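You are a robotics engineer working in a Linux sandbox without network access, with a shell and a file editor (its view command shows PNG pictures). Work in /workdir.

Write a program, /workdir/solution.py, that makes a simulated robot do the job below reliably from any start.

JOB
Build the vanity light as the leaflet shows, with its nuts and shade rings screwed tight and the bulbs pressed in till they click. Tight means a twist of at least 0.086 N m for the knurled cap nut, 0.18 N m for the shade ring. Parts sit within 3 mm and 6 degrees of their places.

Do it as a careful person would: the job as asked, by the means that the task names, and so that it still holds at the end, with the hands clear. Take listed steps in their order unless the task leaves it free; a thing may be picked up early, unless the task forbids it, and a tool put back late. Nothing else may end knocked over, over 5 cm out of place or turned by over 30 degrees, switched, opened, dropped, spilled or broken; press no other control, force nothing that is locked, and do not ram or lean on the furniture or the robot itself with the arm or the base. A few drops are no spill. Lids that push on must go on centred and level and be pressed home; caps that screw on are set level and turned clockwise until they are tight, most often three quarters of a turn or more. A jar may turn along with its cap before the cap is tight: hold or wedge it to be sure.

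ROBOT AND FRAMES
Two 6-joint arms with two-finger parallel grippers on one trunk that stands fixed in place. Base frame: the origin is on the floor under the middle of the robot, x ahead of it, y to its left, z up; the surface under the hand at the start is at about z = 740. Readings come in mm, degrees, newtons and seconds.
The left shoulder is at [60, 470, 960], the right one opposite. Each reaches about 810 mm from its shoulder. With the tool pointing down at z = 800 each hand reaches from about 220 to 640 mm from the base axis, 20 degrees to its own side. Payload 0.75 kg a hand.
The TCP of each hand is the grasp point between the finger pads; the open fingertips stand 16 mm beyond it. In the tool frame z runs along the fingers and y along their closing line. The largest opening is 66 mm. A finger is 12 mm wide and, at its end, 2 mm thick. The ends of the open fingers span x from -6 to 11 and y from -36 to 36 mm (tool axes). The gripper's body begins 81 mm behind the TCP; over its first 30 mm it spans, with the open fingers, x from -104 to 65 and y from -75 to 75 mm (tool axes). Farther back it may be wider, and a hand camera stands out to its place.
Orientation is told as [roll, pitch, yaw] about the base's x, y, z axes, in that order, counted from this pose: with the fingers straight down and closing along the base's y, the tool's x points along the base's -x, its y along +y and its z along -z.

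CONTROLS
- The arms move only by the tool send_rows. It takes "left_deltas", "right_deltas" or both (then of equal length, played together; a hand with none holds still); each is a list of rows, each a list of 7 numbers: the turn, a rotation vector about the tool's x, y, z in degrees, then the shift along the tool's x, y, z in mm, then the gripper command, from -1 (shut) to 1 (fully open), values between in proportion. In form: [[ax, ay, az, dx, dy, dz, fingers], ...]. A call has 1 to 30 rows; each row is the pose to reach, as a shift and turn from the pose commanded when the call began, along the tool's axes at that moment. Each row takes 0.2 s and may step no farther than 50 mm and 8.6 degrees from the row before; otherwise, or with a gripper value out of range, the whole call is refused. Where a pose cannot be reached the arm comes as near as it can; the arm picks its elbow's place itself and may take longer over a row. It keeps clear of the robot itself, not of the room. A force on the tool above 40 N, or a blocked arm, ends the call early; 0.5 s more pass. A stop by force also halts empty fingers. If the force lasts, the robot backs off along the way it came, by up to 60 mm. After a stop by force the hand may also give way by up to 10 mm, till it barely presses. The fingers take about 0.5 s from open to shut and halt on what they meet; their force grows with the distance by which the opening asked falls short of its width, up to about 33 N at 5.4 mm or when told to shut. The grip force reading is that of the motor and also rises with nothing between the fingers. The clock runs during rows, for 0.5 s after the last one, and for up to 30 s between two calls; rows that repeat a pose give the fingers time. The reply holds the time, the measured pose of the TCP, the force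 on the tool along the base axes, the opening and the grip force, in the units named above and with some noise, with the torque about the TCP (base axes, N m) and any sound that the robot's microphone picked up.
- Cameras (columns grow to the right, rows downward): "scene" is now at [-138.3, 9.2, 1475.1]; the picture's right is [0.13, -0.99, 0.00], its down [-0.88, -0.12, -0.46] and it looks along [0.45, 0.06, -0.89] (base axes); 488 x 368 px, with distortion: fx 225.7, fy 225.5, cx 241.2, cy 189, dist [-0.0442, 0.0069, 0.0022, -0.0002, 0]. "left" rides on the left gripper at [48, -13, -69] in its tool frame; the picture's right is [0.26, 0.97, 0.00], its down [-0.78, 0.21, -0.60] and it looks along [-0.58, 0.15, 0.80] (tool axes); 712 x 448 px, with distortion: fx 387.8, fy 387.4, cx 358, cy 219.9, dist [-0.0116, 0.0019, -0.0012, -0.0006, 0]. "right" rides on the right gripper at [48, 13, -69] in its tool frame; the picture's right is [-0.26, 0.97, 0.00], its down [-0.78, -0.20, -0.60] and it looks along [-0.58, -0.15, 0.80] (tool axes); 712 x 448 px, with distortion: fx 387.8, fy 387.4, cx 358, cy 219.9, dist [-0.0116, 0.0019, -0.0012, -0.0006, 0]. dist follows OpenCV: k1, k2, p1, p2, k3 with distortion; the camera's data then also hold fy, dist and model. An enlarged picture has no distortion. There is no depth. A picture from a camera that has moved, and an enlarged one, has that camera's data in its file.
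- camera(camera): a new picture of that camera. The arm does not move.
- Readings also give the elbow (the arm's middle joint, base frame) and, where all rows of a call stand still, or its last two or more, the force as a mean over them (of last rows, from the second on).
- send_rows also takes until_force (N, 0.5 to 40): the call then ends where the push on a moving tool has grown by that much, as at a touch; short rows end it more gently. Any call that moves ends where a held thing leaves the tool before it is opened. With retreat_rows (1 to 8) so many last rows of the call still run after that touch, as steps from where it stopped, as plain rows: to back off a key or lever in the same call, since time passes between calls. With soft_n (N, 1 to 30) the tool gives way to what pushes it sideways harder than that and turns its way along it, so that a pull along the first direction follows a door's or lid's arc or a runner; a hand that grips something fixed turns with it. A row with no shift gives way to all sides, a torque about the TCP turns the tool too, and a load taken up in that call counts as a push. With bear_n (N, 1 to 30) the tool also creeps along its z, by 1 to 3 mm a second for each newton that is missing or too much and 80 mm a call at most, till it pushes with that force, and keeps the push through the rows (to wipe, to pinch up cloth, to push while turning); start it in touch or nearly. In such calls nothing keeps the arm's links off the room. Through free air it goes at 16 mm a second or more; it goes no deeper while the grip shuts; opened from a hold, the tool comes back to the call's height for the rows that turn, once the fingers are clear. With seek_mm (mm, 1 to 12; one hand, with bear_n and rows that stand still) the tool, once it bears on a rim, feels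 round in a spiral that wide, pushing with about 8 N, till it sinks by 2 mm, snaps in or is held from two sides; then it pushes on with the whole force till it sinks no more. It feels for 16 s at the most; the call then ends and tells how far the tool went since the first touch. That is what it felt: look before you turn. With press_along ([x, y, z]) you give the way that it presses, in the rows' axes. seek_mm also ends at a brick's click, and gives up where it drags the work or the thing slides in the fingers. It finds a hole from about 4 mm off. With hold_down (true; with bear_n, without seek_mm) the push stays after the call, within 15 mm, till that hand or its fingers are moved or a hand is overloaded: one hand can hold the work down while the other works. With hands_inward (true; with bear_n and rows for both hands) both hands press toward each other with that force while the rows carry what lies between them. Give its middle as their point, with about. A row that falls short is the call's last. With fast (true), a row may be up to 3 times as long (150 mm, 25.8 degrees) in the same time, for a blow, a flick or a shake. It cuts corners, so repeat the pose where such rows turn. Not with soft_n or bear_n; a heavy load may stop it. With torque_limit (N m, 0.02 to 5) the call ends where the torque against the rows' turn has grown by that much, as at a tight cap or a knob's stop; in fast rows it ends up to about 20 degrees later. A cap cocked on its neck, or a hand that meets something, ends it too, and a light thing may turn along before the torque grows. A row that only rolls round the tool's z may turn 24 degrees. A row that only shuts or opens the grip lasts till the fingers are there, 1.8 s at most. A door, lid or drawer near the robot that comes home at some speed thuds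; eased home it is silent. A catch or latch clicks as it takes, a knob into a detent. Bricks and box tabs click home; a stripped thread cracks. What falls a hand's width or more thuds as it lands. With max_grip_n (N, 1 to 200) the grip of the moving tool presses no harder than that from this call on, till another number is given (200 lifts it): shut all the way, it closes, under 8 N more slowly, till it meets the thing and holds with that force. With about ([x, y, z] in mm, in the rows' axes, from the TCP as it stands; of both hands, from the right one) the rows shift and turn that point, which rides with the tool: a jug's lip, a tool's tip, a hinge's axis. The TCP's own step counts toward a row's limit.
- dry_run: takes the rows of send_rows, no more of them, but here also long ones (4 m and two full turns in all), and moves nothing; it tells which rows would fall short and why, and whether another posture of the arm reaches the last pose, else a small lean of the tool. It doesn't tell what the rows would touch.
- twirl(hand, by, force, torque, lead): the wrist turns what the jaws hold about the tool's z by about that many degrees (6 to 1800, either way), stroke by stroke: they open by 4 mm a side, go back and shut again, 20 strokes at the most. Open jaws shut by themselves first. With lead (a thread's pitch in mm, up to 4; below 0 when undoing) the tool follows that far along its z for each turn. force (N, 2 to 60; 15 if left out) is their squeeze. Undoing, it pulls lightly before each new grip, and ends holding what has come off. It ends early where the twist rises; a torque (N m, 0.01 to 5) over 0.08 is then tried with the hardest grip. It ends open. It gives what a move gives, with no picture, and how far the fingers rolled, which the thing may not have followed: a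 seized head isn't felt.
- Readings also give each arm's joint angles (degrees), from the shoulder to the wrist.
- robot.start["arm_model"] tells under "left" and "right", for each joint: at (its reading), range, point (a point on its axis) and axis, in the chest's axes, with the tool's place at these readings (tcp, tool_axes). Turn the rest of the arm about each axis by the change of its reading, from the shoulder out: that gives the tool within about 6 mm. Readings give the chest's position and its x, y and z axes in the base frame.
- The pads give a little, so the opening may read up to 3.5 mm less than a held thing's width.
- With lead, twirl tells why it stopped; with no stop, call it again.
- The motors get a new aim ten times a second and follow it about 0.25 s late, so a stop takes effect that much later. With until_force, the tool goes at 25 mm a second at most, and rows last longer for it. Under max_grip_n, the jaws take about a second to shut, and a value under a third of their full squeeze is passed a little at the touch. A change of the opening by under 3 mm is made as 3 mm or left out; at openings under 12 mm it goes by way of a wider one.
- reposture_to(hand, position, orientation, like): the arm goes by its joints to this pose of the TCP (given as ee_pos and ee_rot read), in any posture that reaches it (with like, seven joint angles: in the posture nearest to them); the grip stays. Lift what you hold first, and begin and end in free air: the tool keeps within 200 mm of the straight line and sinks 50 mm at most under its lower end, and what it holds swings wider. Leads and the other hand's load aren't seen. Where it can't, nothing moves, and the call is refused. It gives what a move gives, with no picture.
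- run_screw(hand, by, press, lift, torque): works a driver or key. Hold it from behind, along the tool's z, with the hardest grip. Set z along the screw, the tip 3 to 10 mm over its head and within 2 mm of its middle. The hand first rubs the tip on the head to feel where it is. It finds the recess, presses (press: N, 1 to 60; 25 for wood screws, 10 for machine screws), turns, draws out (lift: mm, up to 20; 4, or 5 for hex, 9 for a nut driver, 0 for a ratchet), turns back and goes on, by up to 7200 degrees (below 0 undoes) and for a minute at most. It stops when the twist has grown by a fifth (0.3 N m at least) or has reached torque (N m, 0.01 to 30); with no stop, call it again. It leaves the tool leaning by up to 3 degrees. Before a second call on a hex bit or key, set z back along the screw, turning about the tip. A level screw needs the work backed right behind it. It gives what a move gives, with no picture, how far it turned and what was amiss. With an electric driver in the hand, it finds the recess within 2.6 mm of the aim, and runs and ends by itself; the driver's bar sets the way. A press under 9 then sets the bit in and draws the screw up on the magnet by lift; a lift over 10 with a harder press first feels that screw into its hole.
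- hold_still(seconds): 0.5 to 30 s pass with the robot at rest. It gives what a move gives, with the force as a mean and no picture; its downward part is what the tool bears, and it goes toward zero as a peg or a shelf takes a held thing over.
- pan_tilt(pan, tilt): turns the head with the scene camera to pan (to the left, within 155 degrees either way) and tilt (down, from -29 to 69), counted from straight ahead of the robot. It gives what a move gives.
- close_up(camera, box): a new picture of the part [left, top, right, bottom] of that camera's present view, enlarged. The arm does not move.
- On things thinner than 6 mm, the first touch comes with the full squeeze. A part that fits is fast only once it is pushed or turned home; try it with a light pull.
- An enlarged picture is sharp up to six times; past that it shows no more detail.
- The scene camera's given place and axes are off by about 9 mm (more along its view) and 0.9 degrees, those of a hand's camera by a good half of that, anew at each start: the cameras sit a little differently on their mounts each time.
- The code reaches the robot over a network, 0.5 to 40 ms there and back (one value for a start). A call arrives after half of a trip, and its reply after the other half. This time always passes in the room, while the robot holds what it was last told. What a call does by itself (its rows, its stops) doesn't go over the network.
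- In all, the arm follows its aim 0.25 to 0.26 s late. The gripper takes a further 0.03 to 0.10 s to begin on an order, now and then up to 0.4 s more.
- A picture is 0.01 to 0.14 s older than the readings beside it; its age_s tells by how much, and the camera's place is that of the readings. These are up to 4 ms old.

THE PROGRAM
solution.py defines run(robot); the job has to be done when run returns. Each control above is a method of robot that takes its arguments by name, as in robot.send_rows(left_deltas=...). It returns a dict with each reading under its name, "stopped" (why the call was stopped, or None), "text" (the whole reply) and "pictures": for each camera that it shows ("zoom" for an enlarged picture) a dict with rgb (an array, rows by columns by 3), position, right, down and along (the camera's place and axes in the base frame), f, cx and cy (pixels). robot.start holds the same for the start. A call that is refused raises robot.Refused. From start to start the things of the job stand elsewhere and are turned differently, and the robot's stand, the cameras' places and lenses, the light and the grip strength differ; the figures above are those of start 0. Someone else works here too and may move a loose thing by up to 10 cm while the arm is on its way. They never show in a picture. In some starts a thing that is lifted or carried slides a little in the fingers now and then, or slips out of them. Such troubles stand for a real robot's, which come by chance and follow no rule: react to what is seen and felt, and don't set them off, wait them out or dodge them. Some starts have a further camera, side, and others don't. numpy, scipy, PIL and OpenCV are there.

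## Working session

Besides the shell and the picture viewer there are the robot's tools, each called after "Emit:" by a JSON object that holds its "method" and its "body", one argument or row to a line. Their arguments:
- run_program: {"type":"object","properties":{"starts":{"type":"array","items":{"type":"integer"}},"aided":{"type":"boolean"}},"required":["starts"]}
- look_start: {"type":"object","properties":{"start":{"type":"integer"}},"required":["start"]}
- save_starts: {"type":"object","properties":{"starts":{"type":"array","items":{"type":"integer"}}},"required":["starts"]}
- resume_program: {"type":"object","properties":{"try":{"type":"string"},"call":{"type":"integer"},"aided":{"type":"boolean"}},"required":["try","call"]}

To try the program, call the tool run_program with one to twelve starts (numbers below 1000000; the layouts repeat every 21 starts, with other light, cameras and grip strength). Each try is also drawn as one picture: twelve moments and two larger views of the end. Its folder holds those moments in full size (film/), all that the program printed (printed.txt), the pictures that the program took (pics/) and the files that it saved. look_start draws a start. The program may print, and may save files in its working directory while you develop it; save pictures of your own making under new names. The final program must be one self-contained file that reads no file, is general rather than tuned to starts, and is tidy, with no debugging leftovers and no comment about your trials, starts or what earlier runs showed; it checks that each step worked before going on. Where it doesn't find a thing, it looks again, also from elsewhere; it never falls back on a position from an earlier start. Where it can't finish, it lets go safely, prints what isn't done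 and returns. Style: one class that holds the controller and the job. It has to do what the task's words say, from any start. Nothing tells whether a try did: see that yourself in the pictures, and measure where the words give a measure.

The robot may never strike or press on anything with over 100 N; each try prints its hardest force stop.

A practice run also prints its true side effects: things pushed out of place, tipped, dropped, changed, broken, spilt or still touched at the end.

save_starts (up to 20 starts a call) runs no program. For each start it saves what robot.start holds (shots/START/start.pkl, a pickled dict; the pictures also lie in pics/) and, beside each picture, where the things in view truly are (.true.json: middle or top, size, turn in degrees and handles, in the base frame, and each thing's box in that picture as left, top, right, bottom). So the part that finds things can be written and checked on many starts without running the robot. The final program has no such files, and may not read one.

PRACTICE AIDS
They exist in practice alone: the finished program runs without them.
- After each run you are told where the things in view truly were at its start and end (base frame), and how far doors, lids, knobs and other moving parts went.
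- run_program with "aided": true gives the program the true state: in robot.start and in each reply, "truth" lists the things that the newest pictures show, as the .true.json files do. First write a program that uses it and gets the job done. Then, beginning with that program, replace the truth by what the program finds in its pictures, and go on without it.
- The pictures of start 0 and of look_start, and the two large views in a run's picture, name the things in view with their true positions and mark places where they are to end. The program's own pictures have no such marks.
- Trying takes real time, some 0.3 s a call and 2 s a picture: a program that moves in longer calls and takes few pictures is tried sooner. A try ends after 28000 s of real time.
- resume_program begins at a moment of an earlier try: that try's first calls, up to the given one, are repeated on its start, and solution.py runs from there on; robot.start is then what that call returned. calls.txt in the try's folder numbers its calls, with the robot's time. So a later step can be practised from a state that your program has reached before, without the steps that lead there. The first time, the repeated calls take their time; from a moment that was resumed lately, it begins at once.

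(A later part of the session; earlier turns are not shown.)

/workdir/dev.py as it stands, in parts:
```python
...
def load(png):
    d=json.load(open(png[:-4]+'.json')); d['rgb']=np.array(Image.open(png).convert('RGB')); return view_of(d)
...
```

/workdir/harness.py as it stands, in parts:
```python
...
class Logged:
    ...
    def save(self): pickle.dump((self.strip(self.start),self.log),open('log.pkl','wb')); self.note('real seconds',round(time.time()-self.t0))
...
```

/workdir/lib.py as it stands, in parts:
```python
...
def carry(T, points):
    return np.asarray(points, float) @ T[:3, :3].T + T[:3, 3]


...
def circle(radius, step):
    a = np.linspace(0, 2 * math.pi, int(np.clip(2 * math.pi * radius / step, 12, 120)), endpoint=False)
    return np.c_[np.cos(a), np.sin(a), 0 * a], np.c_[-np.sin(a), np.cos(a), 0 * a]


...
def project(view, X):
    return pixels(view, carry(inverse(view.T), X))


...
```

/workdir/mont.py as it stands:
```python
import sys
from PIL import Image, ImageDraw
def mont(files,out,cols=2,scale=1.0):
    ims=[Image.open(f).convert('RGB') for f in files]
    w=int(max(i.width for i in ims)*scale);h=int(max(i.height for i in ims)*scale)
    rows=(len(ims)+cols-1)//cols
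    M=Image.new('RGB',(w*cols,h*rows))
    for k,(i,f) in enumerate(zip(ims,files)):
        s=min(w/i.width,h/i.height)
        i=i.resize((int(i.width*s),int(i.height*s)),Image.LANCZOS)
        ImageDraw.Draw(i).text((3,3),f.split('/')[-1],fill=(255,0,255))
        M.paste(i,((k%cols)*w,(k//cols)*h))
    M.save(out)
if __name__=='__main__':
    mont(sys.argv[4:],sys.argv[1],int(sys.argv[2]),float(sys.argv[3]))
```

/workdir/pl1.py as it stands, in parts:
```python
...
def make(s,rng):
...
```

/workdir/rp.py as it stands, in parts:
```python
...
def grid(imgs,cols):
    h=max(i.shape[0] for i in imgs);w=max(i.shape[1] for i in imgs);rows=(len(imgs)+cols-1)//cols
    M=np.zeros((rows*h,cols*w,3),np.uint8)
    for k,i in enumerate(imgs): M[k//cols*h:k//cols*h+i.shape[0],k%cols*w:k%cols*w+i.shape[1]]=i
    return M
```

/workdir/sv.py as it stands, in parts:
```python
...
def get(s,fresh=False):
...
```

```bash
cd /workdir && cat src/vision.py; cat d1.py harness.py build.py pl1.py
```

```text
import math
from types import SimpleNamespace as Record

import cv2
import numpy as np
from scipy.spatial import ConvexHull
from scipy.spatial.transform import Rotation

UP = np.array([0.0, 0.0, 1.0])


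# ---------------------------------------------------------------- poses (4 x 4, mm and radians)

def unit(v):
    v = np.asarray(v, float)
    return v / np.maximum(np.linalg.norm(v, axis=-1, keepdims=True), 1e-12)


def turn(rotvec):
    return cv2.Rodrigues(np.asarray(rotvec, float))[0]


def rotvec(R):
    return Rotation.from_matrix(R[:3, :3]).as_rotvec()


def pose(position=(0, 0, 0), R=None):
    T = np.eye(4)
    T[:3, 3] = position
    if R is not None:
        T[:3, :3] = R[:3, :3]
    return T


def inverse(T):
    return pose(-T[:3, :3].T @ T[:3, 3], T[:3, :3].T)


def carry(T, points):
    return np.asarray(points, float) @ T[:3, :3].T + T[:3, 3]


def shifted(T, by):
    return pose(T[:3, 3] + by, T)


def swing(a, b):
    """The smallest rotation that takes direction a to direction b."""
    a, b = unit(a), unit(b)
    axis = np.cross(a, b)
    if np.linalg.norm(axis) < 1e-9 and a @ b < 0:
        axis = np.cross(a, np.eye(3)[np.argmin(abs(a))])
        return turn(unit(axis) * math.pi)
    return turn(unit(axis) * math.atan2(np.linalg.norm(axis), a @ b))


def degrees_between(a, b):
    return math.degrees(math.acos(np.clip(unit(a) @ unit(b), -1, 1)))


def difference(A, B):
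    """Shift and rotation vector from pose B to pose A, in their common frame."""
    return np.r_[A[:3, 3] - B[:3, 3], rotvec(A[:3, :3] @ B[:3, :3].T)]


def moved(T, step):
    """The inverse of difference: T shifted, and turned about its own origin."""
    return pose(T[:3, 3] + step[:3], turn(step[3:]) @ T[:3, :3])


def lever(arm):
    """Takes a shift and turn at one point to the shift and turn at another, arm away from it."""
    B = np.eye(6)
    B[:3, 3:] = np.cross(np.eye(3), arm).T
    return B


def too_long(rows):
    """Whether any of these rows steps farther than a plain row may."""
    rows = np.vstack([np.zeros(7), rows])
    turns = Rotation.from_rotvec(rows[:, :3], degrees=True)
    return (np.linalg.norm(np.diff(rows[:, 3:6], axis=0), axis=1).max() > 49.5
            or np.degrees((turns[:-1].inv() * turns[1:]).magnitude()).max() > 8.5)


# ---------------------------------------------------------------- shapes

def lathe(profile, rims, walls, balls=()):
    """A solid of revolution about z. The profile (r, z) runs anticlockwise; rims lists the corners that show
    as edges, walls the segments whose outline shows, balls the heights and radii of its spheres."""
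    P = np.array(profile, float)
    D = np.roll(P, -1, 0) - P
    N = unit(np.c_[D[:, 1], -D[:, 0]])
    return Record(kind="lathe", P=P, D=D, N=N, rims=list(rims), walls=list(walls), balls=list(balls),
                  middle=np.array([0, 0, (P[:, 1].min() + P[:, 1].max()) / 2]),
                  size=math.hypot(P[:, 0].max(), np.ptp(P[:, 1]) / 2))


def block(length, width, low, high, holes=(), feet=True):
    """A box along y, with round holes (y, radius) in its top."""
    x, y = width / 2, length / 2
    ring = [(-x, -y), (x, -y), (x, y), (-x, y)]
    lines = []
    for a, b in zip(ring, ring[1:] + ring[:1]):
        lines += [((*a, high), (*b, high)), ((*a, low), (*a, high))]
        if feet:
            lines.append(((*a, low), (*b, low)))
    return Record(kind="block", lines=np.array(lines, float), holes=list(holes), top=high,
                  normals=np.r_[np.eye(3), -np.eye(3)], offsets=np.array([x, y, high, x, y, -low]),
                  middle=np.array([0, 0, (low + high) / 2]), size=math.hypot(x, y, (high - low) / 2))


def hull(corners, lines=()):
    """A convex solid; lines are the pairs of corners whose edge shows."""
    corners = np.array(corners, float)
    faces = np.unique(ConvexHull(corners).equations.round(6), axis=0)
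    middle = (corners.min(0) + corners.max(0)) / 2
    return Record(kind="block", lines=corners[np.array(lines, int).reshape(-1, 2)], holes=[], normals=faces[:, :3],
                  offsets=-faces[:, 3], middle=middle, size=np.linalg.norm(corners - middle, axis=1).max())


def circle(radius, step):
    a = np.linspace(0, 2 * math.pi, int(np.clip(2 * math.pi * radius / step, 12, 120)), endpoint=False)
    return np.c_[np.cos(a), np.sin(a), 0 * a], np.c_[-np.sin(a), np.cos(a), 0 * a]


def outline(shape, eye, step):
    """Points on a shape's edges as seen from eye: places, tangents and the way out of the solid."""
    found = []
    if shape.kind == "block":
        for a, b in shape.lines:
            n = max(int(np.linalg.norm(b - a) / (1.5 * step)), 1)
            X = a + (b - a) * ((np.arange(n) + 0.5) / n)[:, None]
            found.append((X, np.tile(unit(b - a), (n, 1)), 0 * X))
        for y, radius in shape.holes:
            out, along = circle(radius, step)
            found.append((out * radius + [0, y, shape.top], along, 0 * out))
    else:
        for i in shape.rims:
            (r, z), n = shape.P[i], unit(shape.N[i] + shape.N[i - 1])
            out, along = circle(r, step)
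            found.append((out * r + [0, 0, z], along, out * n[0] + UP * n[1]))
        for z, radius in shape.balls:
            sine, R = radius / max(np.linalg.norm(eye - UP * z), radius), swing(UP, eye - UP * z)
            out, along = circle(radius, step)
            out = (out * math.sqrt(1 - sine ** 2) + UP * sine) @ R.T
            found.append((UP * z + out * radius, along @ R.T, out))
        reach, bearing = math.hypot(eye[0], eye[1]), math.atan2(eye[1], eye[0])
        for i in shape.walls:
            n = max(int(round(np.linalg.norm(shape.D[i]) / step)), 1)
            r, z = (shape.P[i] + shape.D[i] * ((np.arange(n) + 0.5) / n)[:, None]).T
            nr, nz = shape.N[i]
            c = (nr * r - nz * (eye[2] - z)) / (nr * reach + 1e-9)
            r, z, c = (v[abs(c) < 0.97] for v in (r, z, c))
            for side in (1, -1):
                a = bearing + side * np.arccos(c)
                out = np.c_[np.cos(a), np.sin(a), 0 * a]
                X, N = out * r[:, None] + UP * z[:, None], out * nr + UP * nz
                found.append((X, unit(np.cross(N, eye - X)), N))
    return [np.concatenate(v) for v in zip(*found)] if found else [np.zeros((0, 3))] * 3


def hides(shape, points, eye):
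    """Which points the shape hides from eye (all in the shape's frame)."""
    hidden = np.zeros(len(points), bool)
    rays = unit(eye - points)
    to = shape.middle - points
    along = np.maximum((to * rays).sum(1), 0)
    near = np.linalg.norm(to - rays * along[:, None], axis=1) < shape.size + 1
    X, V = points[near], rays[near]
    if shape.kind == "block":
        rate = V @ shape.normals.T
        t = (shape.offsets - 0.3 - X @ shape.normals.T) / np.where(abs(rate) < 1e-9, 1e-9, rate)
        hidden[near] = np.where(rate < 0, t, 0).max(1, initial=0) < np.where(rate >= 0, t, 1e9).min(1, initial=1e9)
        return hidden
    r0, z0 = shape.P.T
    dr, dz = shape.D.T
    dz = np.where(abs(dz) < 1e-3, 1e-3, dz)
    s0, s1 = (X[:, 2:] - z0) / dz, V[:, 2:] / dz
    p, q = r0 + dr * s0, dr * s1
    a = (V[:, :2] ** 2).sum(1)[:, None] - q * q
    b = (X[:, :2] * V[:, :2]).sum(1)[:, None] - p * q
    root = b * b - a * ((X[:, :2] ** 2).sum(1)[:, None] - p * p)
    for sign in (1, -1):
        t = (sign * np.sqrt(abs(root)) - b) / np.where(abs(a) < 1e-12, 1e-12, a)
        s = s0 + s1 * t
        hidden[near] |= ((root > 0) & (t > 0) & (s >= 0) & (s <= 1)).any(1)
    return hidden


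# ---------------------------------------------------------------- pictures

def smoothed(rgb):
    return cv2.GaussianBlur(np.log(rgb.astype(np.float32) + 25), (0, 0), 0.8)


def view_of(picture):
    """A picture made ready for edge finding. T is the camera's pose: x right, y down, z along."""
    u, _, vt = np.linalg.svd(np.array([picture[k] for k in ("right", "down", "along")], float).T)
    rgb = np.asarray(picture["rgb"])
    return Record(T=pose(picture["position"], u @ vt), rgb=rgb, image=smoothed(rgb), size=np.array(rgb.shape[1::-1]),
                  f=np.array([picture["f"], picture.get("fy", picture["f"])], float),
                  c=np.array([picture["cx"], picture["cy"]], float),
                  dist=np.array(picture.get("dist", np.zeros(5)), float))


def pixels(view, X):
    """Where points given in the camera's frame show in the picture."""
    depth = np.maximum(X[..., 2], 1e-3)
    x, y = np.clip(X[..., 0] / depth, -2, 2), np.clip(X[..., 1] / depth, -2, 2)
    k1, k2, p1, p2, k3 = view.dist
    s = x * x + y * y
    k = 1 + s * (k1 + s * (k2 + s * k3))
    return np.stack([x * k + 2 * p1 * x * y + p2 * (s + 2 * x * x),
                     y * k + 2 * p2 * x * y + p1 * (s + 2 * y * y)], -1) * view.f + view.c


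def project(view, X):
    return pixels(view, carry(inverse(view.T), X))


def on_level(view, uv, z):
    """Where the rays through pixels meet the level z."""
    K = np.array([[view.f[0], 0, view.c[0]], [0, view.f[1], view.c[1]], [0, 0, 1]])
    xy = cv2.undistortPoints(np.asarray(uv, float).reshape(-1, 1, 2), K, view.dist)[:, 0]
    rays = np.c_[xy, np.ones(len(xy))] @ view.T[:3, :3].T
    return (view.T[:3, 3] + rays * ((z - view.T[2, 3]) / rays[:, 2:])).reshape(np.shape(uv)[:-1] + (3,))


def sample(image, uv):
    uv = np.asarray(uv, np.float32)
    flat = uv.reshape(-1, uv.shape[-2], 2)
    values = [cv2.remap(image, part, None, cv2.INTER_LINEAR, borderMode=cv2.BORDER_REPLICATE)
              for part in np.array_split(flat, len(flat) // 30000 + 1)]
    return np.concatenate(values).reshape(uv.shape[:-1] + image.shape[2:])


def edges_of(view, solids, screens=(), spacing=5.0):
    """The visible edge points of solids, a list of (shape, pose), with their pixels and normals there."""
    eye, found = view.T[:3, 3], []
    for shape, T in solids:
        own = carry(inverse(T), eye)
        distance = max(np.linalg.norm(own - shape.middle) - 0.5 * min(shape.size, 100), 40)
        X, along, out = outline(shape, own, spacing * distance / view.f[0])
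        found.append((carry(T, X), along @ T[:3, :3].T, out @ T[:3, :3].T))
    X, along, out = (np.concatenate(v) for v in zip(*found))
    C = carry(inverse(view.T), X)
    uv = pixels(view, C)
    keep = (C[:, 2] > 20) & (uv > 4).all(1) & (uv < view.size - 5).all(1)
    for shape, T in list(solids) + list(screens):
        back = inverse(T)
        keep[keep] = ~hides(shape, carry(back, (X + 0.4 * out)[keep]), carry(back, eye))
    X, uv = X[keep], uv[keep]
    tangent = unit(project(view, X + 0.1 * along[keep]) - uv)
    return Record(X=X, uv=uv, normal=np.c_[-tangent[:, 1], tangent[:, 0]], tangent=tangent)


def edge_strength(view, edges, reach):
    """The picture's contrast across each edge point, at each whole pixel up to reach to both sides."""
    steps = np.arange(-reach - 1, reach + 2)[None, :, None]
    line = edges.uv[:, None] + steps * edges.normal[:, None]
    colour = sum(sample(view.image, line + k * edges.tangent[:, None]) for k in (-1.5, 0, 1.5)) / 3
    return np.sqrt((((colour[:, 2:] - colour[:, :-2]) / 2) ** 2).mean(-1))


def edge_peaks(view, edges, reach):
    """For each edge point, the offsets (pixels) of the picture's edges near it and their worth (0 to 1)."""
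    s = edge_strength(view, edges, reach + 1)
    left, mid, right = s[:, :-2], s[:, 1:-1], s[:, 2:]
    offset = np.arange(-reach, reach + 1) + np.clip((right - left) / (2 * np.maximum(2 * mid - left - right, 1e-9)), -0.5, 0.5)
    worth = mid ** 2 / (mid ** 2 + 0.025 ** 2) * ((mid >= left) & (mid > right) & (mid > 0.008))
    return offset, worth


def normal_rows(view, edges, origin):
    """How each edge point moves across its edge (pixels) as its body shifts, or turns about origin."""
    C = carry(inverse(view.T), edges.X)
    n = edges.normal * view.f
    g = np.c_[n, -(n * C[:, :2]).sum(1) / C[:, 2]] / C[:, 2:] @ view.T[:3, :3].T
    return np.c_[g, np.cross(edges.X - origin, g)]


def fit_body(views, solids, T, spread, screens=(), reaches=(10, 6, 3, 2), prior=None, spacing=5.0):
    """Moves a body (solids posed in its frame, now at T) till its edges lie on those of the pictures.
    spread is the 6 x 6 covariance of the prior pose, in the terms of difference()."""
    prior = T if prior is None else prior
    stiffness = np.linalg.inv(spread)
    result = Record(T=T, score=0.0, count=0, information=np.zeros((6, 6)))
    for reach in reaches:
        rows, offsets, worths = [], [], []
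        for view in views:
            edges = edges_of(view, [(s, T @ P) for s, P in solids], list(screens) + getattr(view, "screens", []), spacing)
            if len(edges.X):
                offset, worth = edge_peaks(view, edges, reach + 2)
                rows.append(normal_rows(view, edges, T[:3, 3]))
                offsets.append(offset)
                worths.append(worth)
        if sum(map(len, rows)) < 8:
            return Record(T=T, score=0.0, count=0, information=np.zeros((6, 6)))
        J, offset, worth = np.concatenate(rows), np.concatenate(offsets), np.concatenate(worths)
        known, step = difference(T, prior), np.zeros(6)
        for width in np.geomspace(reach * 0.6, max(reach * 0.25, 0.7), 5):
            miss = offset - (J @ step)[:, None]
            vote = worth * np.exp(-0.5 * (miss / width) ** 2)
            total = vote.sum(1)
            target = (vote * offset).sum(1) / np.maximum(total, 1e-9)
            weight = total / (total + 0.15) * np.minimum(total + 0.2, 1) / (2.0 * max(width, 1))
            information = J.T @ (J * weight[:, None])
            step = np.linalg.solve(information + stiffness, J.T @ (weight * target) - stiffness @ known)
        T = moved(T, step)
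        miss = offset - (J @ step)[:, None]
        result = Record(T=T, score=float((worth * np.exp(-0.5 * (miss / 1.0) ** 2)).max(1).mean()), count=len(J),
                        information=information)
    return result


def spread_of(shift, degrees):
    return np.diag(np.r_[np.broadcast_to(shift, 3), np.radians(np.broadcast_to(degrees, 3))] ** 2)


def edge_maps(image, slack):
    """For each of eight directions, how clearly an edge with that normal passes within slack pixels."""
    gx, gy = (cv2.Sobel(image, cv2.CV_32F, i, 1 - i, ksize=3, scale=1 / 8) for i in (1, 0))
    xx, xy, yy = ((a * b).mean(-1) for a, b in ((gx, gx), (gx, gy), (gy, gy)))
    total, maps = xx + yy + 1e-9, []
    disc = cv2.getStructuringElement(cv2.MORPH_ELLIPSE, (2 * slack + 1,) * 2)
    for a in np.arange(8) * math.pi / 8:
        c, s = np.float32(math.cos(a)), np.float32(math.sin(a))
        across = c * c * xx + 2 * c * s * xy + s * s * yy
        clear = across / (across + np.float32(0.03 ** 2)) * (across / total) ** 4
        maps.append(cv2.GaussianBlur(cv2.dilate(clear, disc), (0, 0), 0.5 + 0.5 * slack))
    return np.array(maps)


def direction_bins(normals):
    return np.round(np.arctan2(normals[:, 1], normals[:, 0]) / (math.pi / 8)).astype(int) % 8


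def best_places(score, count, apart, least=0.0):
    """The (row, column) of the highest peaks of a score map."""
    score, found = score.copy(), []
    for _ in range(count):
        row, column = np.unravel_index(np.argmax(score), score.shape)
        if score[row, column] <= least:
            break
        found.append((row, column))
        score[max(row - apart, 0):row + apart + 1, max(column - apart, 0):column + apart + 1] = -1
    return found


def view_maps(view):
    """The edge maps of a view, at half its size."""
    if not hasattr(view, "maps"):
        view.maps = edge_maps(cv2.resize(view.image, None, fx=0.5, fy=0.5, interpolation=cv2.INTER_AREA), 1)
    return view.maps


def scored_shifts(view, edges, radius, count):
    """The shifts in the picture, up to radius pixels, under which the edge points fit it best, with their scores."""
    r = int(radius / 2) + 1
    corners = np.round(edges.uv / 2 - 0.25).astype(int) - r
    low, high = corners.min(0), corners.max(0) + 2 * r + 1
    maps = view_maps(view)[:, max(low[1], 0):high[1], max(low[0], 0):high[0]]
    before = np.maximum(-low, 0)
    maps = np.pad(maps, [(0, 0), *zip(before[::-1], (high - low - before)[::-1] - maps.shape[1:])], constant_values=0.25)
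    score = np.zeros((2 * r + 1,) * 2, np.float32)
    for k, (u, v) in zip(direction_bins(edges.normal), corners - low):
        score += maps[k, v:v + 2 * r + 1, u:u + 2 * r + 1]
    return [(score[row, column] / len(edges.uv), 2.0 * np.array([column - r, row - r]))
            for row, column in best_places(score, count, 4)]
class Dev(VanityLight):
    def told(self,arm,T):
        q,d=self.joints(arm,T); return 'lean %.0f d %.0f q456 %s'%(degrees_between(T[:3,2],-UP),d,np.degrees(q[3:]).round())
    def advance(self,kind):
        self.robot.keep(); super().advance(kind)
    def prove(self,arm,slot):
        forces=(THREADS[slot.kind].squeeze,)+((24,200) if slot.y>0 else ())
        for f in forces:
            for d in (1,1,2,4):
                q=arm.q[5]; self.roll(arm,[(d,0,0)]*3,max_grip_n=f); self.note('      prove',f,d,'moved %.2f'%np.degrees(arm.q[5]-q),'lag %.2f'%np.degrees(arm.aim[5]-arm.q[5]),'twist %.3f'%self.twist(arm),'grip',self.reply[arm.name+'_grasp_force'])
    def main(self):
        if self.fixture is None: self.survey()
        for kind in list(KINDS)[:STAGES]:
            hitches=0
            while not all(slot.done for slot in self.slots if slot.kind==kind):
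                try: self.advance(kind)
                except Hitch as h:
                    self.note('HITCH',h); hitches+=1
                    if hitches>2: raise
STAGES=3
import os, pickle, time, traceback
class Logged:
    """dev only: logs all calls (pictures without pixels: they lie in pics/)"""
    def __init__(self, robot):
        self.r=robot; self.start=robot.start; self.Refused=robot.Refused; self.log=[]; self.job=None; self.notes=open('notes.txt','w'); self.t=robot.start.get('time_s',0); self.n=0; self.t0=time.time()
    def strip(self,r): return {**r,'pictures':{c:{a:b for a,b in p.items() if a!='rgb'} for c,p in r['pictures'].items()}}
    def note(self,*a): print(f'[{self.n} {self.t:.1f}]',*a,file=self.notes,flush=True)
    def __getattr__(self,n):
        f=getattr(self.r,n)
        def call(**k):
            try: r=f(**k)
            except self.Refused as e: self.note('REFUSED',n,e); raise
            self.t=r.get('time_s',self.t); self.n+=1
            st={a.name:dict(aim=None if a.aim is None else a.aim.copy(),way=a.way.copy(),lead=a.lead.copy(),asked=getattr(a,'asked',None),before=a.q.copy()) for a in self.job.arms} if self.job else None
            self.log.append((n,k,self.strip(r),st))
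            if r['stopped']: self.note('STOPPED',n,r['stopped'])
            for line in r['text'].split('\n'):
                if n not in('camera','close_up') and not line.startswith(('time_s','left_','right_','chest','head pan','left joints','right joints','stops so far','stopped in')) and line.strip(): self.note('   >',n,line[:400])
            return r
        return call
    def save(self): pickle.dump((self.strip(self.start),self.log),open('log.pkl','wb')); self.note('real seconds',round(time.time()-self.t0))
    def keep(self):
        pickle.dump({k:v for k,v in vars(self.job).items() if k not in('robot','note','reply')},open(f'state_{self.n}.pkl','wb')); self.note('KEPT',self.n)
def run(robot):
    np.set_printoptions(precision=2,suppress=True,linewidth=200)
    r=Logged(robot)
    if 'RESUME' in globals():
        job=Dev.__new__(Dev); job.robot=r; r.n=RESUME[1]
        if os.path.exists(f'/workdir/runs/{RESUME[0]}/state_{r.n}.pkl'):
            vars(job).update(pickle.load(open(f'/workdir/runs/{RESUME[0]}/state_{r.n}.pkl','rb'))); job.reply=robot.start
    else: job=Dev(r)
    r.job=job; job.note=r.note
    try: job.main()
    except Exception:
        r.note(traceback.format_exc()); print(traceback.format_exc()[-300:])
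    finally: r.save()
"""python3 build.py [dev files...]: concatenates the parts into lib.py and solution.py. 'lib': only lib.py; 'final': no debug lines"""
import sys,os
parts=['vision','arms','things','job','look','survey','plan','work']
s=''.join(open(f'/workdir/src/{p}.py').read().rstrip('\n')+'\n' for p in parts if os.path.exists(f'/workdir/src/{p}.py'))
dbg="\n\nD6=np.array([1,1,1,57.3,57.3,57.3])\nVanityLight.note=lambda *a:None\n"
open('/workdir/lib.py','w').write(s+dbg)
if sys.argv[1:]==['final']:
    open('/workdir/solution.py','w').write(''.join(l for l in s.splitlines(True) if not l.rstrip().endswith('#dbg')))
elif sys.argv[1:]!=['lib']:
    open('/workdir/solution.py','w').write(s+dbg+''.join('\n\n'+open(f).read() for f in sys.argv[1:]))
from lib import *
import pickle,sys,time
np.set_printoptions(precision=2,suppress=True,linewidth=200)
A=pickle.load(open('alltruth.pkl','rb'))
NAMES={'bar':'cover bar','nut':'cap nut','cup':'socket cup','gasket':'gasket','shade':'dish','ring':'shade ring','bulb':'bulb'}
def make(s,rng):
    job=VanityLight(Record(start=pickle.load(open(f'shots/{s}/start.pkl','rb'))))
    g=np.mean([t['centre'] for t in A[s] if 'gasket' in t['name']],0); job.fixture=job.mat=pose([g[0]-130,g[1]-125,749])
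    for k,n in NAMES.items():
        for t in A[s]:
            if n not in t['name']: continue
            c=np.array(t['centre']); S=SHAPES[k]
            if k=='bar': T=pose(c-S.middle,spins(2,math.radians(t['yaw']+90)))
            elif k=='bulb' or t['tilt']>60:
                l=c-job.mat[:3,3]; z=MAT if -160<l[0]<180 and abs(l[1])<475 else TABLE
                T=lying(k,np.r_[c[:2],z],rng.uniform(0,6.28))
            else:
                l=c-job.mat[:3,3]; d=[l[0]+160,180-l[0],475-l[1],l[1]+475]; o=np.array([[-1,0,0],[1,0,0],[0,1,0],[0,-1,0]])[np.argmin(d)]
                R=turn(np.cross(UP,o)*math.radians(t['tilt'])); T=pose(c-R@S.middle,R)
            job.parts.append(Record(kind=k,T=T,slot=None,failed=[]))
    return job
def describe(job,arm,T):
    q,d=job.joints(arm,T); return 'lean %2.0f d %3.0f q4 %4.0f q5 %3.0f q6 %4.0f'%(degrees_between(T[:3,2],-UP),d,*np.degrees(q[3:]))
if __name__=='__main__':
  for s in map(int,sys.argv[2:]):
    job=make(s,np.random.default_rng(s)); out=[]; t0=time.time(); total=0; n=0
    for k in KINDS:
        while any(p.kind==k and p.slot is None for p in job.parts):
            t=time.time(); b=job.plan_pick(job.shut_in(),True) if k=="shade" and len(job.loose(k))==3 and job.shut_in() else job.plan_pick(job.loose(k),False); n+=1
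            if not np.isfinite(b.cost): print(s,k,'NO PLAN'); break
            w=b.way
            line='%d %-6s %-5s cost %5.1f at %s pick %s | %s %s  %.1fs'%(s,b.part.kind,b.arm.name,b.cost,b.part.T[:2,3].round(),describe(job,b.arm,b.P@KINDS[b.part.kind].grips[b.grip].T),'slot %4d'%w.slot.y if w.slot else 'RELAY %s'%w.goal[:2,3].round(),describe(job,b.arm,w.goal@KINDS[b.part.kind].grips[b.grip].T),time.time()-t)
            if b.cost>float(sys.argv[1]): print(line)
            if w.slot: w.slot.part=b.part; w.slot.done=True; b.part.slot=w.slot; b.part.T=pose([0,w.slot.y,KINDS[k].seat])
            else: b.part.T=w.goal
            if n>40: break
    print(s,'picks',n,'parts',len(job.parts),'time %.1f'%(time.time()-t0))
```

```bash
cd /workdir && python3 build.py lib && cat > far.py <<'E'
from pl1 import *
for s in range(20):
    job=make(s,np.random.default_rng(s)); m=job.mat[:3,3]
    out=[]
    for t in A[s]:
        c=np.array(t['centre']); d=min(np.linalg.norm((c-a.shoulder)[:2]) for a in job.arms)
        if d>600: out.append('%s (%.0f,%.0f|rel %.0f,%.0f) z%.0f t%.0f d%.0f'%(t['name'],c[0],c[1],c[0]-m[0],c[1]-m[1],c[2],t['tilt'],d))
    print(s,m[:2].round(),'; '.join(out))
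E
python3 far.py; python3 -c "
import pickle
A=pickle.load(open('/workdir/alltruth.pkl','rb'))
for t in A[8]: print(t)
"
```

```text
0 [443. 150.] frosted dish shade (609,-197|rel 166,-347) z766 t0 d613; shade ring (581,116|rel 138,-34) z759 t0 d630; shade ring (560,13|rel 117,-137) z759 t0 d677
1 [443. 150.] shade ring (588,87|rel 145,-63) z759 t0 d652; shade ring (573,25|rel 130,-125) z759 t0 d679
2 [443. 200.] frosted dish shade (602,-143|rel 159,-343) z766 t0 d633; shade ring (622,148|rel 179,-52) z759 t0 d648; shade ring (557,87|rel 114,-113) z759 t0 d627
3 [493. 100.] shade gasket (623,225|rel 130,125) z759 t0 d614; shade gasket (623,145|rel 130,45) z759 t0 d650; shade ring (586,-131|rel 93,-231) z759 t0 d626; shade ring (673,-129|rel 180,-229) z759 t0 d701
4 [443. 150.] knurled cap nut (637,-57|rel 194,-207) z749 t87 d710; shade ring (536,102|rel 93,-48) z759 t0 d602; shade ring (570,16|rel 127,-134) z759 t0 d683
5 [443.  50.] shade gasket (573,95|rel 130,45) z759 t0 d635; shade ring (611,-47|rel 168,-97) z759 t0 d695; shade ring (621,-163|rel 178,-213) z759 t0 d640
6 [493. 200.] shade gasket (623,245|rel 130,45) z759 t0 d606; frosted dish shade (619,-150|rel 126,-350) z766 t0 d644; shade ring (606,150|rel 113,-50) z759 t0 d633; push-in bulb (652,668|rel 159,468) z767 t71 d624; shade ring (673,71|rel 180,-129) z759 t0 d731
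7 [443.  50.] shade gasket (573,95|rel 130,45) z759 t0 d635; shade ring (584,-98|rel 141,-148) z759 t0 d643; push-in bulb (696,399|rel 253,349) z759 t76 d640; shade ring (642,-176|rel 199,-226) z755 t14 d652
8 [443. 150.] shade ring (685,-106|rel 242,-256) z750 t0 d723; shade ring (606,34|rel 163,-116) z759 t0 d699; push-in bulb (693,506|rel 250,356) z759 t76 d634
9 [493. 200.] shade gasket (623,245|rel 130,45) z759 t0 d606; frosted dish shade (670,-115|rel 177,-315) z766 t0 d706; shade ring (549,-86|rel 56,-286) z759 t0 d622; push-in bulb (661,695|rel 168,495) z763 t91 d642; shade ring (604,150|rel 111,-50) z759 t0 d631; shade ring (679,69|rel 186,-131) z758 t23 d738
10 [443. 250.] frosted dish shade (629,-87|rel 186,-337) z765 t15 d686; shade ring (572,109|rel 129,-141) z759 t0 d626; shade ring (633,174|rel 190,-76) z757 t19 d645; push-in bulb (696,576|rel 253,326) z759 t76 d645
11 [443. 350.] frosted dish shade (642,2|rel 199,-348) z763 t10 d747; knurled cap nut (451,9|rel 8,-341) z759 t0 d604; shade ring (607,213|rel 164,-137) z759 t0 d604
12 [443. 150.] socket cup (622,-81|rel 179,-231) z758 t0 d683; shade ring (573,105|rel 130,-45) z759 t0 d630; shade ring (538,1|rel 95,-149) z759 t0 d670; push-in bulb (723,495|rel 280,345) z759 t76 d663
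13 [443. 250.] frosted dish shade (595,-125|rel 152,-375) z766 t0 d637; shade ring (636,117|rel 193,-133) z756 t16 d676
14 [443. 250.] frosted dish shade (597,-81|rel 154,-331) z766 t0 d663; shade ring (612,225|rel 169,-25) z759 t0 d604
15 [443. 250.] frosted dish shade (606,-139|rel 163,-389) z766 t0 d638; shade ring (573,125|rel 130,-125) z759 t0 d618
16 [443.  50.] shade gasket (573,95|rel 130,45) z759 t0 d635; shade ring (712,324|rel 269,274) z750 t0 d668; shade ring (594,-47|rel 151,-97) z759 t0 d681
17 [443. 200.] knurled cap nut (523,-10|rel 80,-210) z759 t0 d653; shade ring (575,72|rel 132,-128) z759 t0 d651; shade ring (502,-64|rel 59,-264) z759 t0 d600
18 [443. 150.] shade ring (603,93|rel 160,-57) z759 t0 d661; push-in bulb (659,412|rel 216,262) z759 t76 d602; shade ring (531,76|rel 88,-74) z759 t0 d614
19 [443. 200.] knurled cap nut (657,-99|rel 214,-299) z750 t0 d703; shade ring (545,99|rel 102,-101) z759 t0 d611; shade ring (633,-16|rel 190,-216) z757 t19 d731
{'name': 'lamp cover bar', 'centre': [327.0, 150.0, 760.0], 'size': [410.0, 56.0, 22.0], 'yaw': -90.0, 'tilt': 0, 'foot_top_z': [749.0, 771.0], 'box': [144, -13, 594, 118]}
{'name': 'socket cup', 'centre': [323.0, -367.0, 749.0], 'size': [52.0, 52.0, 18.0], 'yaw': -35.0, 'tilt': 0, 'foot_top_z': [740.0, 758.0]}
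{'name': 'shade gasket', 'centre': [573.0, 355.0, 759.0], 'size': [49.0, 49.0, 4.0], 'yaw': 90.0, 'tilt': 0, 'foot_top_z': [757.0, 761.0], 'box': [457, 240, 475, 265]}
{'name': 'frosted dish shade', 'centre': [370.0, 475.0, 766.0], 'size': [122.0, 122.0, 34.0], 'yaw': 90.0, 'tilt': 0, 'foot_top_z': [749.0, 783.0], 'box': [592, 100, 715, 198]}
{'name': 'socket cup', 'centre': [315.0, -255.0, 758.0], 'size': [52.0, 52.0, 18.0], 'yaw': 156.0, 'tilt': 0, 'foot_top_z': [749.0, 767.0]}
{'name': 'shade gasket', 'centre': [573.0, 275.0, 759.0], 'size': [49.0, 49.0, 4.0], 'yaw': 90.0, 'tilt': 0, 'foot_top_z': [757.0, 761.0], 'box': [405, 231, 441, 258]}
{'name': 'frosted dish shade', 'centre': [540.0, 475.0, 766.0], 'size': [122.0, 122.0, 34.0], 'yaw': 90.0, 'tilt': 0, 'foot_top_z': [749.0, 783.0], 'box': [534, 218, 615, 283]}
{'name': 'socket cup', 'centre': [420.0, -140.0, 758.0], 'size': [52.0, 52.0, 18.0], 'yaw': 90.0, 'tilt': 0, 'foot_top_z': [749.0, 767.0], 'box': [32, 51, 102, 110]}
{'name': 'shade gasket', 'centre': [573.0, 195.0, 759.0], 'size': [49.0, 49.0, 4.0], 'yaw': 90.0, 'tilt': 0, 'foot_top_z': [757.0, 761.0], 'box': [349, 222, 386, 252]}
{'name': 'frosted dish shade', 'centre': [612.0, -242.0, 766.0], 'size': [122.0, 122.0, 34.0], 'yaw': 147.0, 'tilt': 0, 'foot_top_z': [749.0, 783.0]}
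{'name': 'knurled cap nut', 'centre': [456.0, -191.0, 759.0], 'size': [18.0, 18.0, 20.0], 'yaw': 139.0, 'tilt': 0, 'foot_top_z': [749.0, 768.0], 'box': [10, 93, 40, 115]}
{'name': 'knurled cap nut', 'centre': [382.0, -272.0, 759.0], 'size': [18.0, 18.0, 20.0], 'yaw': 21.0, 'tilt': 0, 'foot_top_z': [749.0, 768.0]}
{'name': 'shade ring', 'centre': [685.0, -106.0, 750.0], 'size': [44.0, 44.0, 20.0], 'yaw': -152.0, 'tilt': 0, 'foot_top_z': [740.0, 760.0]}
{'name': 'push-in bulb', 'centre': [531.0, 663.0, 759.0], 'size': [45.0, 45.0, 74.0], 'yaw': -13.0, 'tilt': 76, 'foot_top_z': [719.0, 799.0], 'box': [645, 244, 701, 275]}
{'name': 'shade ring', 'centre': [606.0, 34.0, 759.0], 'size': [44.0, 44.0, 20.0], 'yaw': -116.0, 'tilt': 0, 'foot_top_z': [749.0, 769.0], 'box': [227, 222, 264, 257]}
{'name': 'push-in bulb', 'centre': [693.0, 506.0, 759.0], 'size': [45.0, 45.0, 74.0], 'yaw': -124.0, 'tilt': 76, 'foot_top_z': [728.0, 790.0]}
```

```bash
cd /workdir && ls shots/8/pics shots/16/pics; ls runs | tr '\n' ' '; rm -f m1.png; python3 mont.py m1.png 2 1.4 shots/8/pics/*scene.png shots/16/pics/*scene.png shots/12/pics/*scene.png shots/9/pics/*scene.png
```

```text
shots/16/pics:
000_left.json
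000_left.png
000_left.true.json
000_right.json
000_right.png
000_right.true.json
000_scene.json
000_scene.png
000_scene.true.json
000_side.json
000_side.png
000_side.true.json

shots/8/pics:
000_left.json
000_left.png
000_left.true.json
000_right.json
000_right.png
000_right.true.json
000_scene.json
000_scene.png
000_scene.true.json
000_side.json
000_side.png
000_side.true.json
002_start1 003_start0 004_start0 005_start0 005_start11 005_start3 006_start0 006_start1 006_start10 006_start13 006_start18 006_start3 006_start5 006_start7 007_start0 008_start10 008_start11 008_start12 008_start13 008_start17 008_start19 008_start3 008_start4 008_start5 008_start6 008_start7 008_start9 009_start5 010_start5 011_start12 011_start5 012_start26 012_start47 012_start5 013_start26 013_start47 013_start5 
```

View /workdir/m1.png

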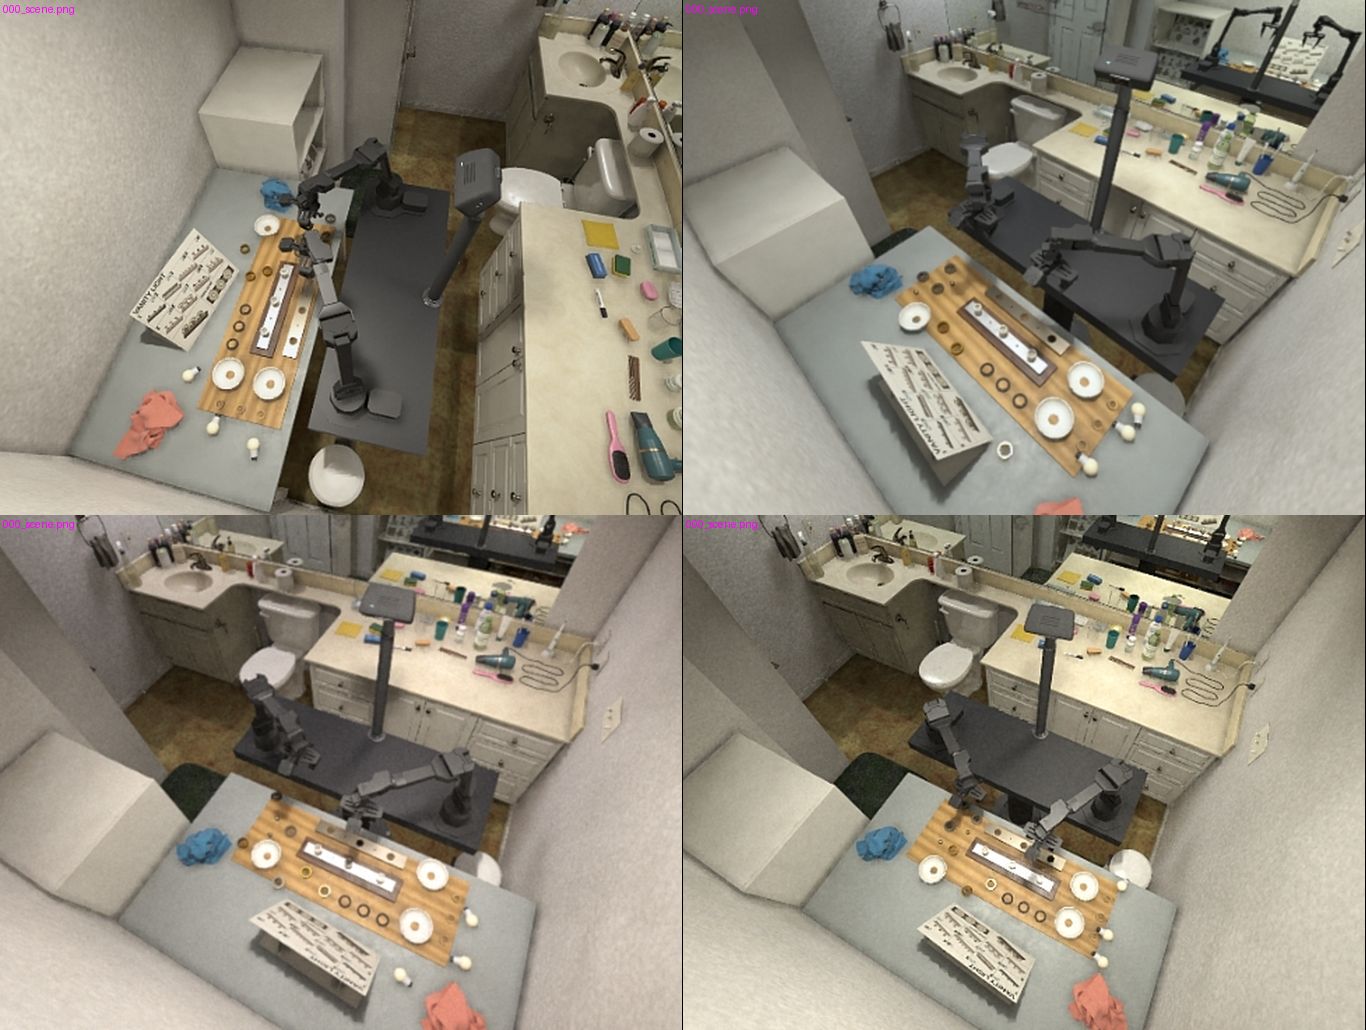

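```bash
cd /workdir && cat sv5.py; sed -n 1,60p rp.py; sed -n 1,40p sv.py; ls *.pkl
```

```text
from sv import *
for s in map(int,sys.argv[1:]):
    job,V,truth=get(s); t=time.time(); L=[]; job.note=lambda *a:L.append(a)
    for v in V.values(): v.enlarged=v.zoom
    ok=job.take_stock(list(V.values())); off=job.fixture[:3,3]-fixture_of(truth)[:3,3]; out=''
    for _,k,p,w,tilt,spare in L:
        d=[(np.linalg.norm((np.array(t['centre'])+off-p)[:2]),t) for t in truth if NAMES[k] in t['name']]; dd,tt=min(d,key=lambda x:x[0])
        w=float(w.split()[0]); ti=float(tilt.split()[1])
        if spare and w>.62 or not spare and (w<.72 or dd>15 and k not in('ring','bulb') or dd<15 and abs(ti-tt['tilt'])>8 and k!='bulb'): out+='\n    %s %s w%.2f d%.0f tilt %.0f/%.0f %s'%(k,p[:2],w,dd,ti,tt['tilt'],spare)
    print(s,ok,len(job.parts),[k for k in KINDS if sum(p.kind==k for p in job.parts)<len(KINDS[k].posts)],'bar',[l[3] for l in L if l[1]=='bar'][:1],'%.1f s'%(time.time()-t),out)
    del job.note; pickle.dump(job,open(f'/tmp/stock{s}.pkl','wb'))
"""dev: replay of logged runs with lib.py"""
import pickle,json,glob,os,sys,time
from lib import *
from PIL import Image
np.set_printoptions(precision=2,suppress=True,linewidth=200)
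D6=np.array([1,1,1,57.3,57.3,57.3])
def fill(r): return {**r,'pictures':{c:{**p,'rgb':np.array(Image.open(p['file']).convert('RGB'))} for c,p in r['pictures'].items()}}
class Replay:
    class Refused(Exception): pass
    def __init__(self,run):
        self.run=run; s,self.log=pickle.load(open(f'/workdir/runs/{run}/log.pkl','rb')); self.n=0
        files=sorted(glob.glob(f'/workdir/runs/{run}/pics/*.png'),key=lambda f:int(os.path.basename(f).split('_')[0]))
        for c,p in s['pictures'].items(): p['file']=[f for f in files if f.endswith(f'_{c}.png')][0]
        files=[f for f in files if f not in [p['file'] for p in s['pictures'].values()]]
        self.start=fill(s)
        for l in self.log:
            for c,p in l[2]['pictures'].items():
                while not files[0].endswith(f'_{c}.png'): files.pop(0)
                p['file']=files.pop(0)
    def __getattr__(self,name):
        def call(**k):
            n,kk,r,st=self.log[self.n]; self.n+=1
            assert n==name,(self.n,n,name)
            return fill(r)
        return call
def views(run):
    """job and all views of a run, by call number"""
    R=Replay(run); job=VanityLight(R); V={}
    for i,(n,k,r,st) in enumerate(R.log):
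        if 'time_s' in r: job.take_readings(r)
        if n in('camera','close_up') and k['camera'] in('left','right'):
            R.n=i; arm=job.arms[k['camera']=='right']; V[i+1]=job.snap(arm,k.get('box')); V[i+1].zoom=n=='close_up'; V[i+1].n=i+1
    T={}
    for r in [R.start]+[l[2] for l in R.log]:
        for t in r.get('truth',[]): T[(t['name'],tuple(np.round(np.array(t['centre'])/4)))]=t
    return job,V,list(T.values())
def fixture_of(truth):
    g=np.mean([t['centre'] for t in truth if 'gasket' in t['name']],0); return pose([g[0]-130,g[1]-125,749])
def draw(view,solids,screens=(),scale=1,col=(0,255,0),img=None,spacing=4):
    if img is None: img=cv2.resize(view.rgb,None,fx=scale,fy=scale,interpolation=cv2.INTER_CUBIC)
    if solids:
        e=edges_of(view,solids,list(screens)+getattr(view,'screens',[]),spacing)
        for u in e.uv:
            p=np.round((u+0.5)*scale-0.5).astype(int); cv2.circle(img,tuple(map(int,p)),1 if scale>1.5 else 0,col,-1)
    return img
def crop(view,img,X,size,scale=1):
    u=((project(view,np.array(X,float))+.5)*scale).astype(int); p=np.pad(img,((size,size),(size,size),(0,0))); u=np.clip(u,0,np.array(img.shape[1::-1]))
    return p[u[1]+size//2:u[1]+size//2+size,u[0]+size//2:u[0]+size//2+size]
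def save(img,name='/workdir/m1.png'): Image.fromarray(img).save(name)
def grid(imgs,cols):
    h=max(i.shape[0] for i in imgs);w=max(i.shape[1] for i in imgs);rows=(len(imgs)+cols-1)//cols
    M=np.zeros((rows*h,cols*w,3),np.uint8)
    for k,i in enumerate(imgs): M[k//cols*h:k//cols*h+i.shape[0],k%cols*w:k%cols*w+i.shape[1]]=i
    return M
"""dev: survey replay"""
from rp import *
NAMES={'bar':'cover bar','nut':'cap nut','cup':'socket cup','gasket':'gasket','shade':'dish','ring':'shade ring','bulb':'bulb'}
ALL=pickle.load(open('/workdir/alltruth.pkl','rb'))
def get(s,fresh=False):
    f=f'/tmp/sv{s}.pkl'
    if fresh or not os.path.exists(f):
        job,V,truth=views(f'008_start{s}'); job.note=print; t=time.time()
        B=[v for v in V.values() if not v.zoom]
        for a in job.arms: print('mount %.2f'%job.find_mount(a,[v for v in B if v.arm is a]))
        for v in B: job.placed(v)
        job.find_fixture(B); print(s,'fixture off',job.fixture[:3,3]-fixture_of(truth)[:3,3],np.degrees(rotvec(job.fixture)[2]).round(1),'%.1fs'%(time.time()-t))
        for v in V.values(): job.placed(v); v.__dict__.pop('maps',None); v.__dict__.pop('image')
        job.robot=job.reply=None; del job.note
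        pickle.dump((job,V),open(f,'wb'))
    job,V=pickle.load(open(f,'rb'))
    for v in V.values(): v.image=smoothed(v.rgb)
    return job,V,ALL[s]
STARTS=(3,4,5,6,7,9,10,11,12,13,17,19)
if __name__=='__main__':
    for s in map(int,sys.argv[1:]): get(s,True)
G.pkl
alltruth.pkl
fingers.pkl
fric.pkl
poses.pkl
poses2.pkl
```

```bash
cd /workdir && cat > lf.py <<'E'
from sv import *
ims=[]
for s in (5,9,11):
    job,V,truth=get(s); B=[v for v in V.values() if not v.zoom]
    for v in B:
        u=project(v,carry(job.fixture,[280,0,0]))
        if 50<u[0]<660 and u[1]<430:
            img=v.rgb.copy()
            for x in range(150,451,50):
                for y in range(-300,301,50):
                    p=project(v,carry(job.fixture,[x,y,-9])); cv2.circle(img,tuple(map(int,p)),2,(255,0,0) if x%100==0 and y%100==0 else (0,255,0),-1)
            p=project(v,carry(job.fixture,[300,0,-9])); cv2.circle(img,tuple(map(int,p)),5,(0,0,255),1)
            cv2.putText(img,f'{s} {v.n}',(5,20),0,.6,(255,0,255),2); ims.append(img)
print(len(ims)); save(grid(ims[:6],2))
E
rm -f m1.png; python3 lf.py
```

```text
14
```

View /workdir/m1.png

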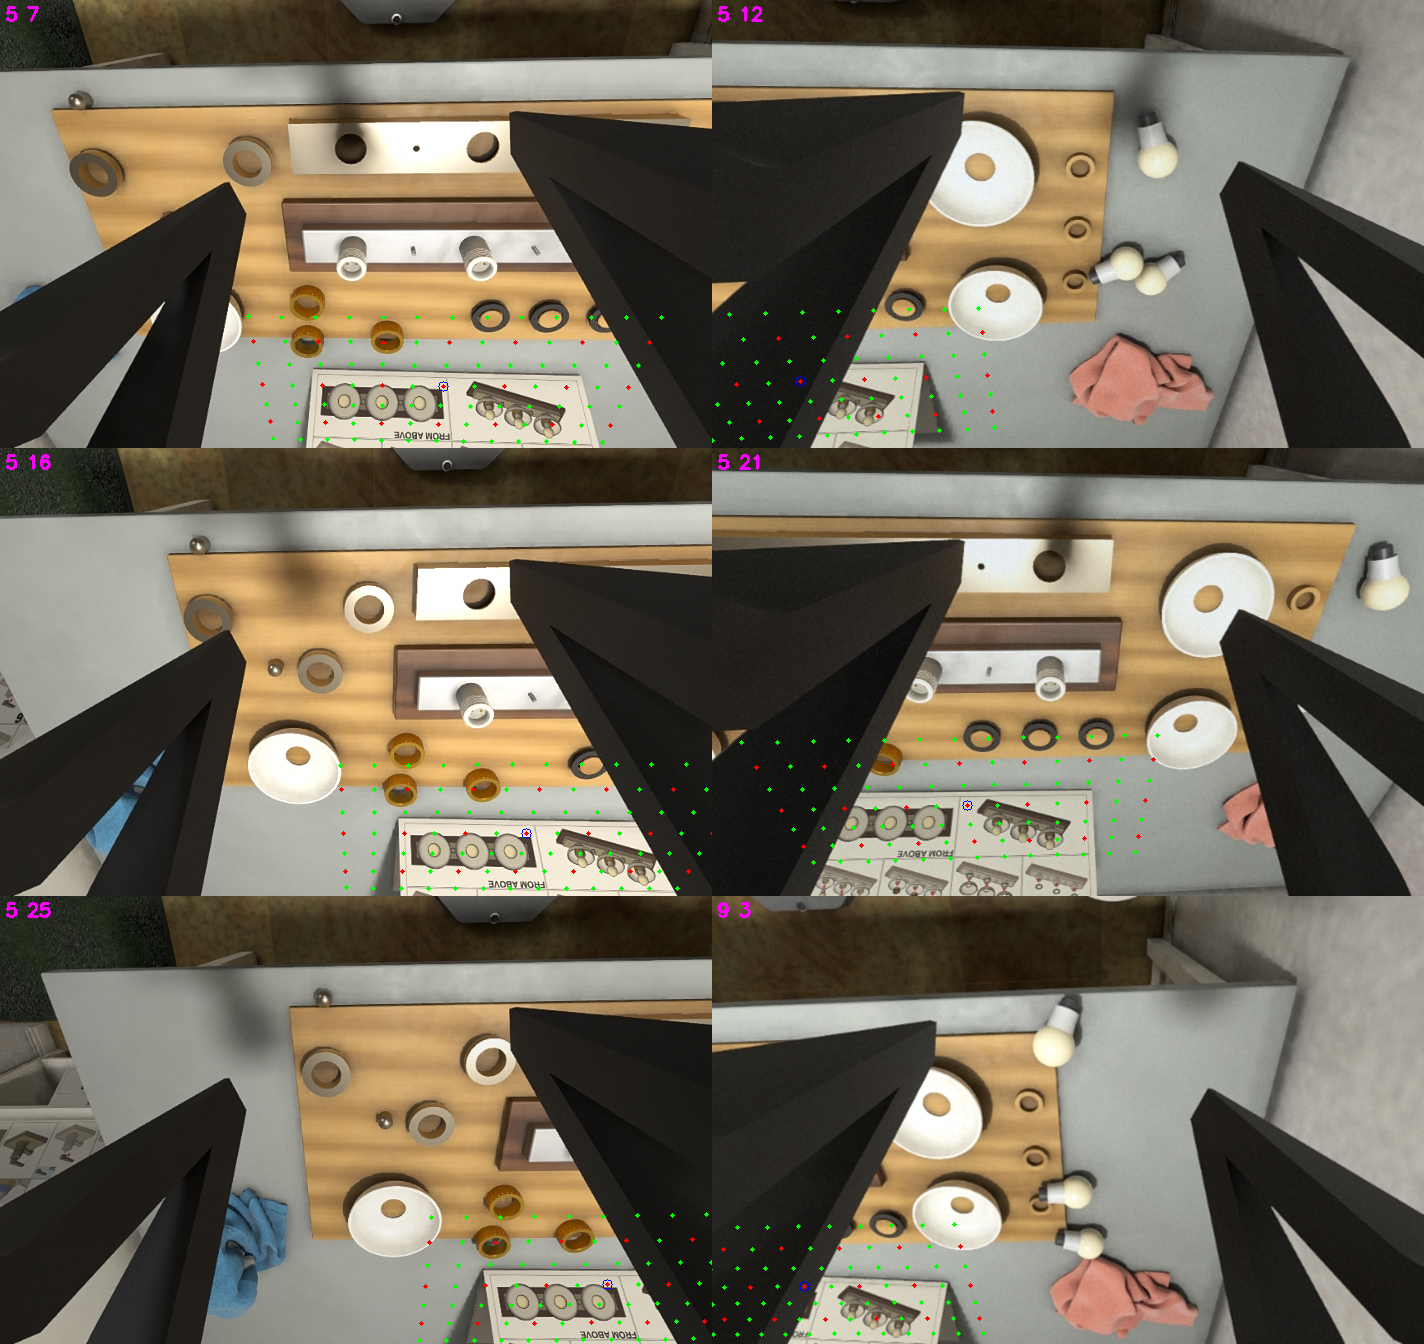

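```bash
cd /workdir && cat > lf2.py <<'E'
from sv import *
job,V,truth=get(5); v=V[7]
for th in (30,40,45,50,55,60,65,70):
    for y,(u,w) in ((212,(599,447)),(-212,(306,447))):
        t=np.linspace(0,200,201); X=np.c_[263+t*math.cos(math.radians(th)),y+0*t,-9+t*math.sin(math.radians(th))]
        uv=project(v,carry(job.fixture,X)); k=np.argmin(abs(uv[:,1]-w)); print(th,y,uv[0].round(),uv[k].round(),u,t[k],end=' | ')
    print()
E
python3 lf2.py
```

```text
30 212 [580. 371.] [581. 447.] 599 119.0 | 30 -212 [313. 370.] [313. 447.] 306 124.0 | 
40 212 [580. 371.] [587. 447.] 599 110.0 | 40 -212 [313. 370.] [312. 447.] 306 115.0 | 
45 212 [580. 371.] [590. 447.] 599 107.0 | 45 -212 [313. 370.] [311. 447.] 306 112.0 | 
50 212 [580. 371.] [593. 447.] 599 105.0 | 50 -212 [313. 370.] [310. 447.] 306 110.0 | 
55 212 [580. 371.] [596. 447.] 599 104.0 | 55 -212 [313. 370.] [309. 447.] 306 108.0 | 
60 212 [580. 371.] [600. 447.] 599 104.0 | 60 -212 [313. 370.] [308. 447.] 306 108.0 | 
65 212 [580. 371.] [603. 447.] 599 105.0 | 65 -212 [313. 370.] [307. 447.] 306 109.0 | 
70 212 [580. 371.] [606. 447.] 599 106.0 | 70 -212 [313. 370.] [306. 447.] 306 110.0 | 
```

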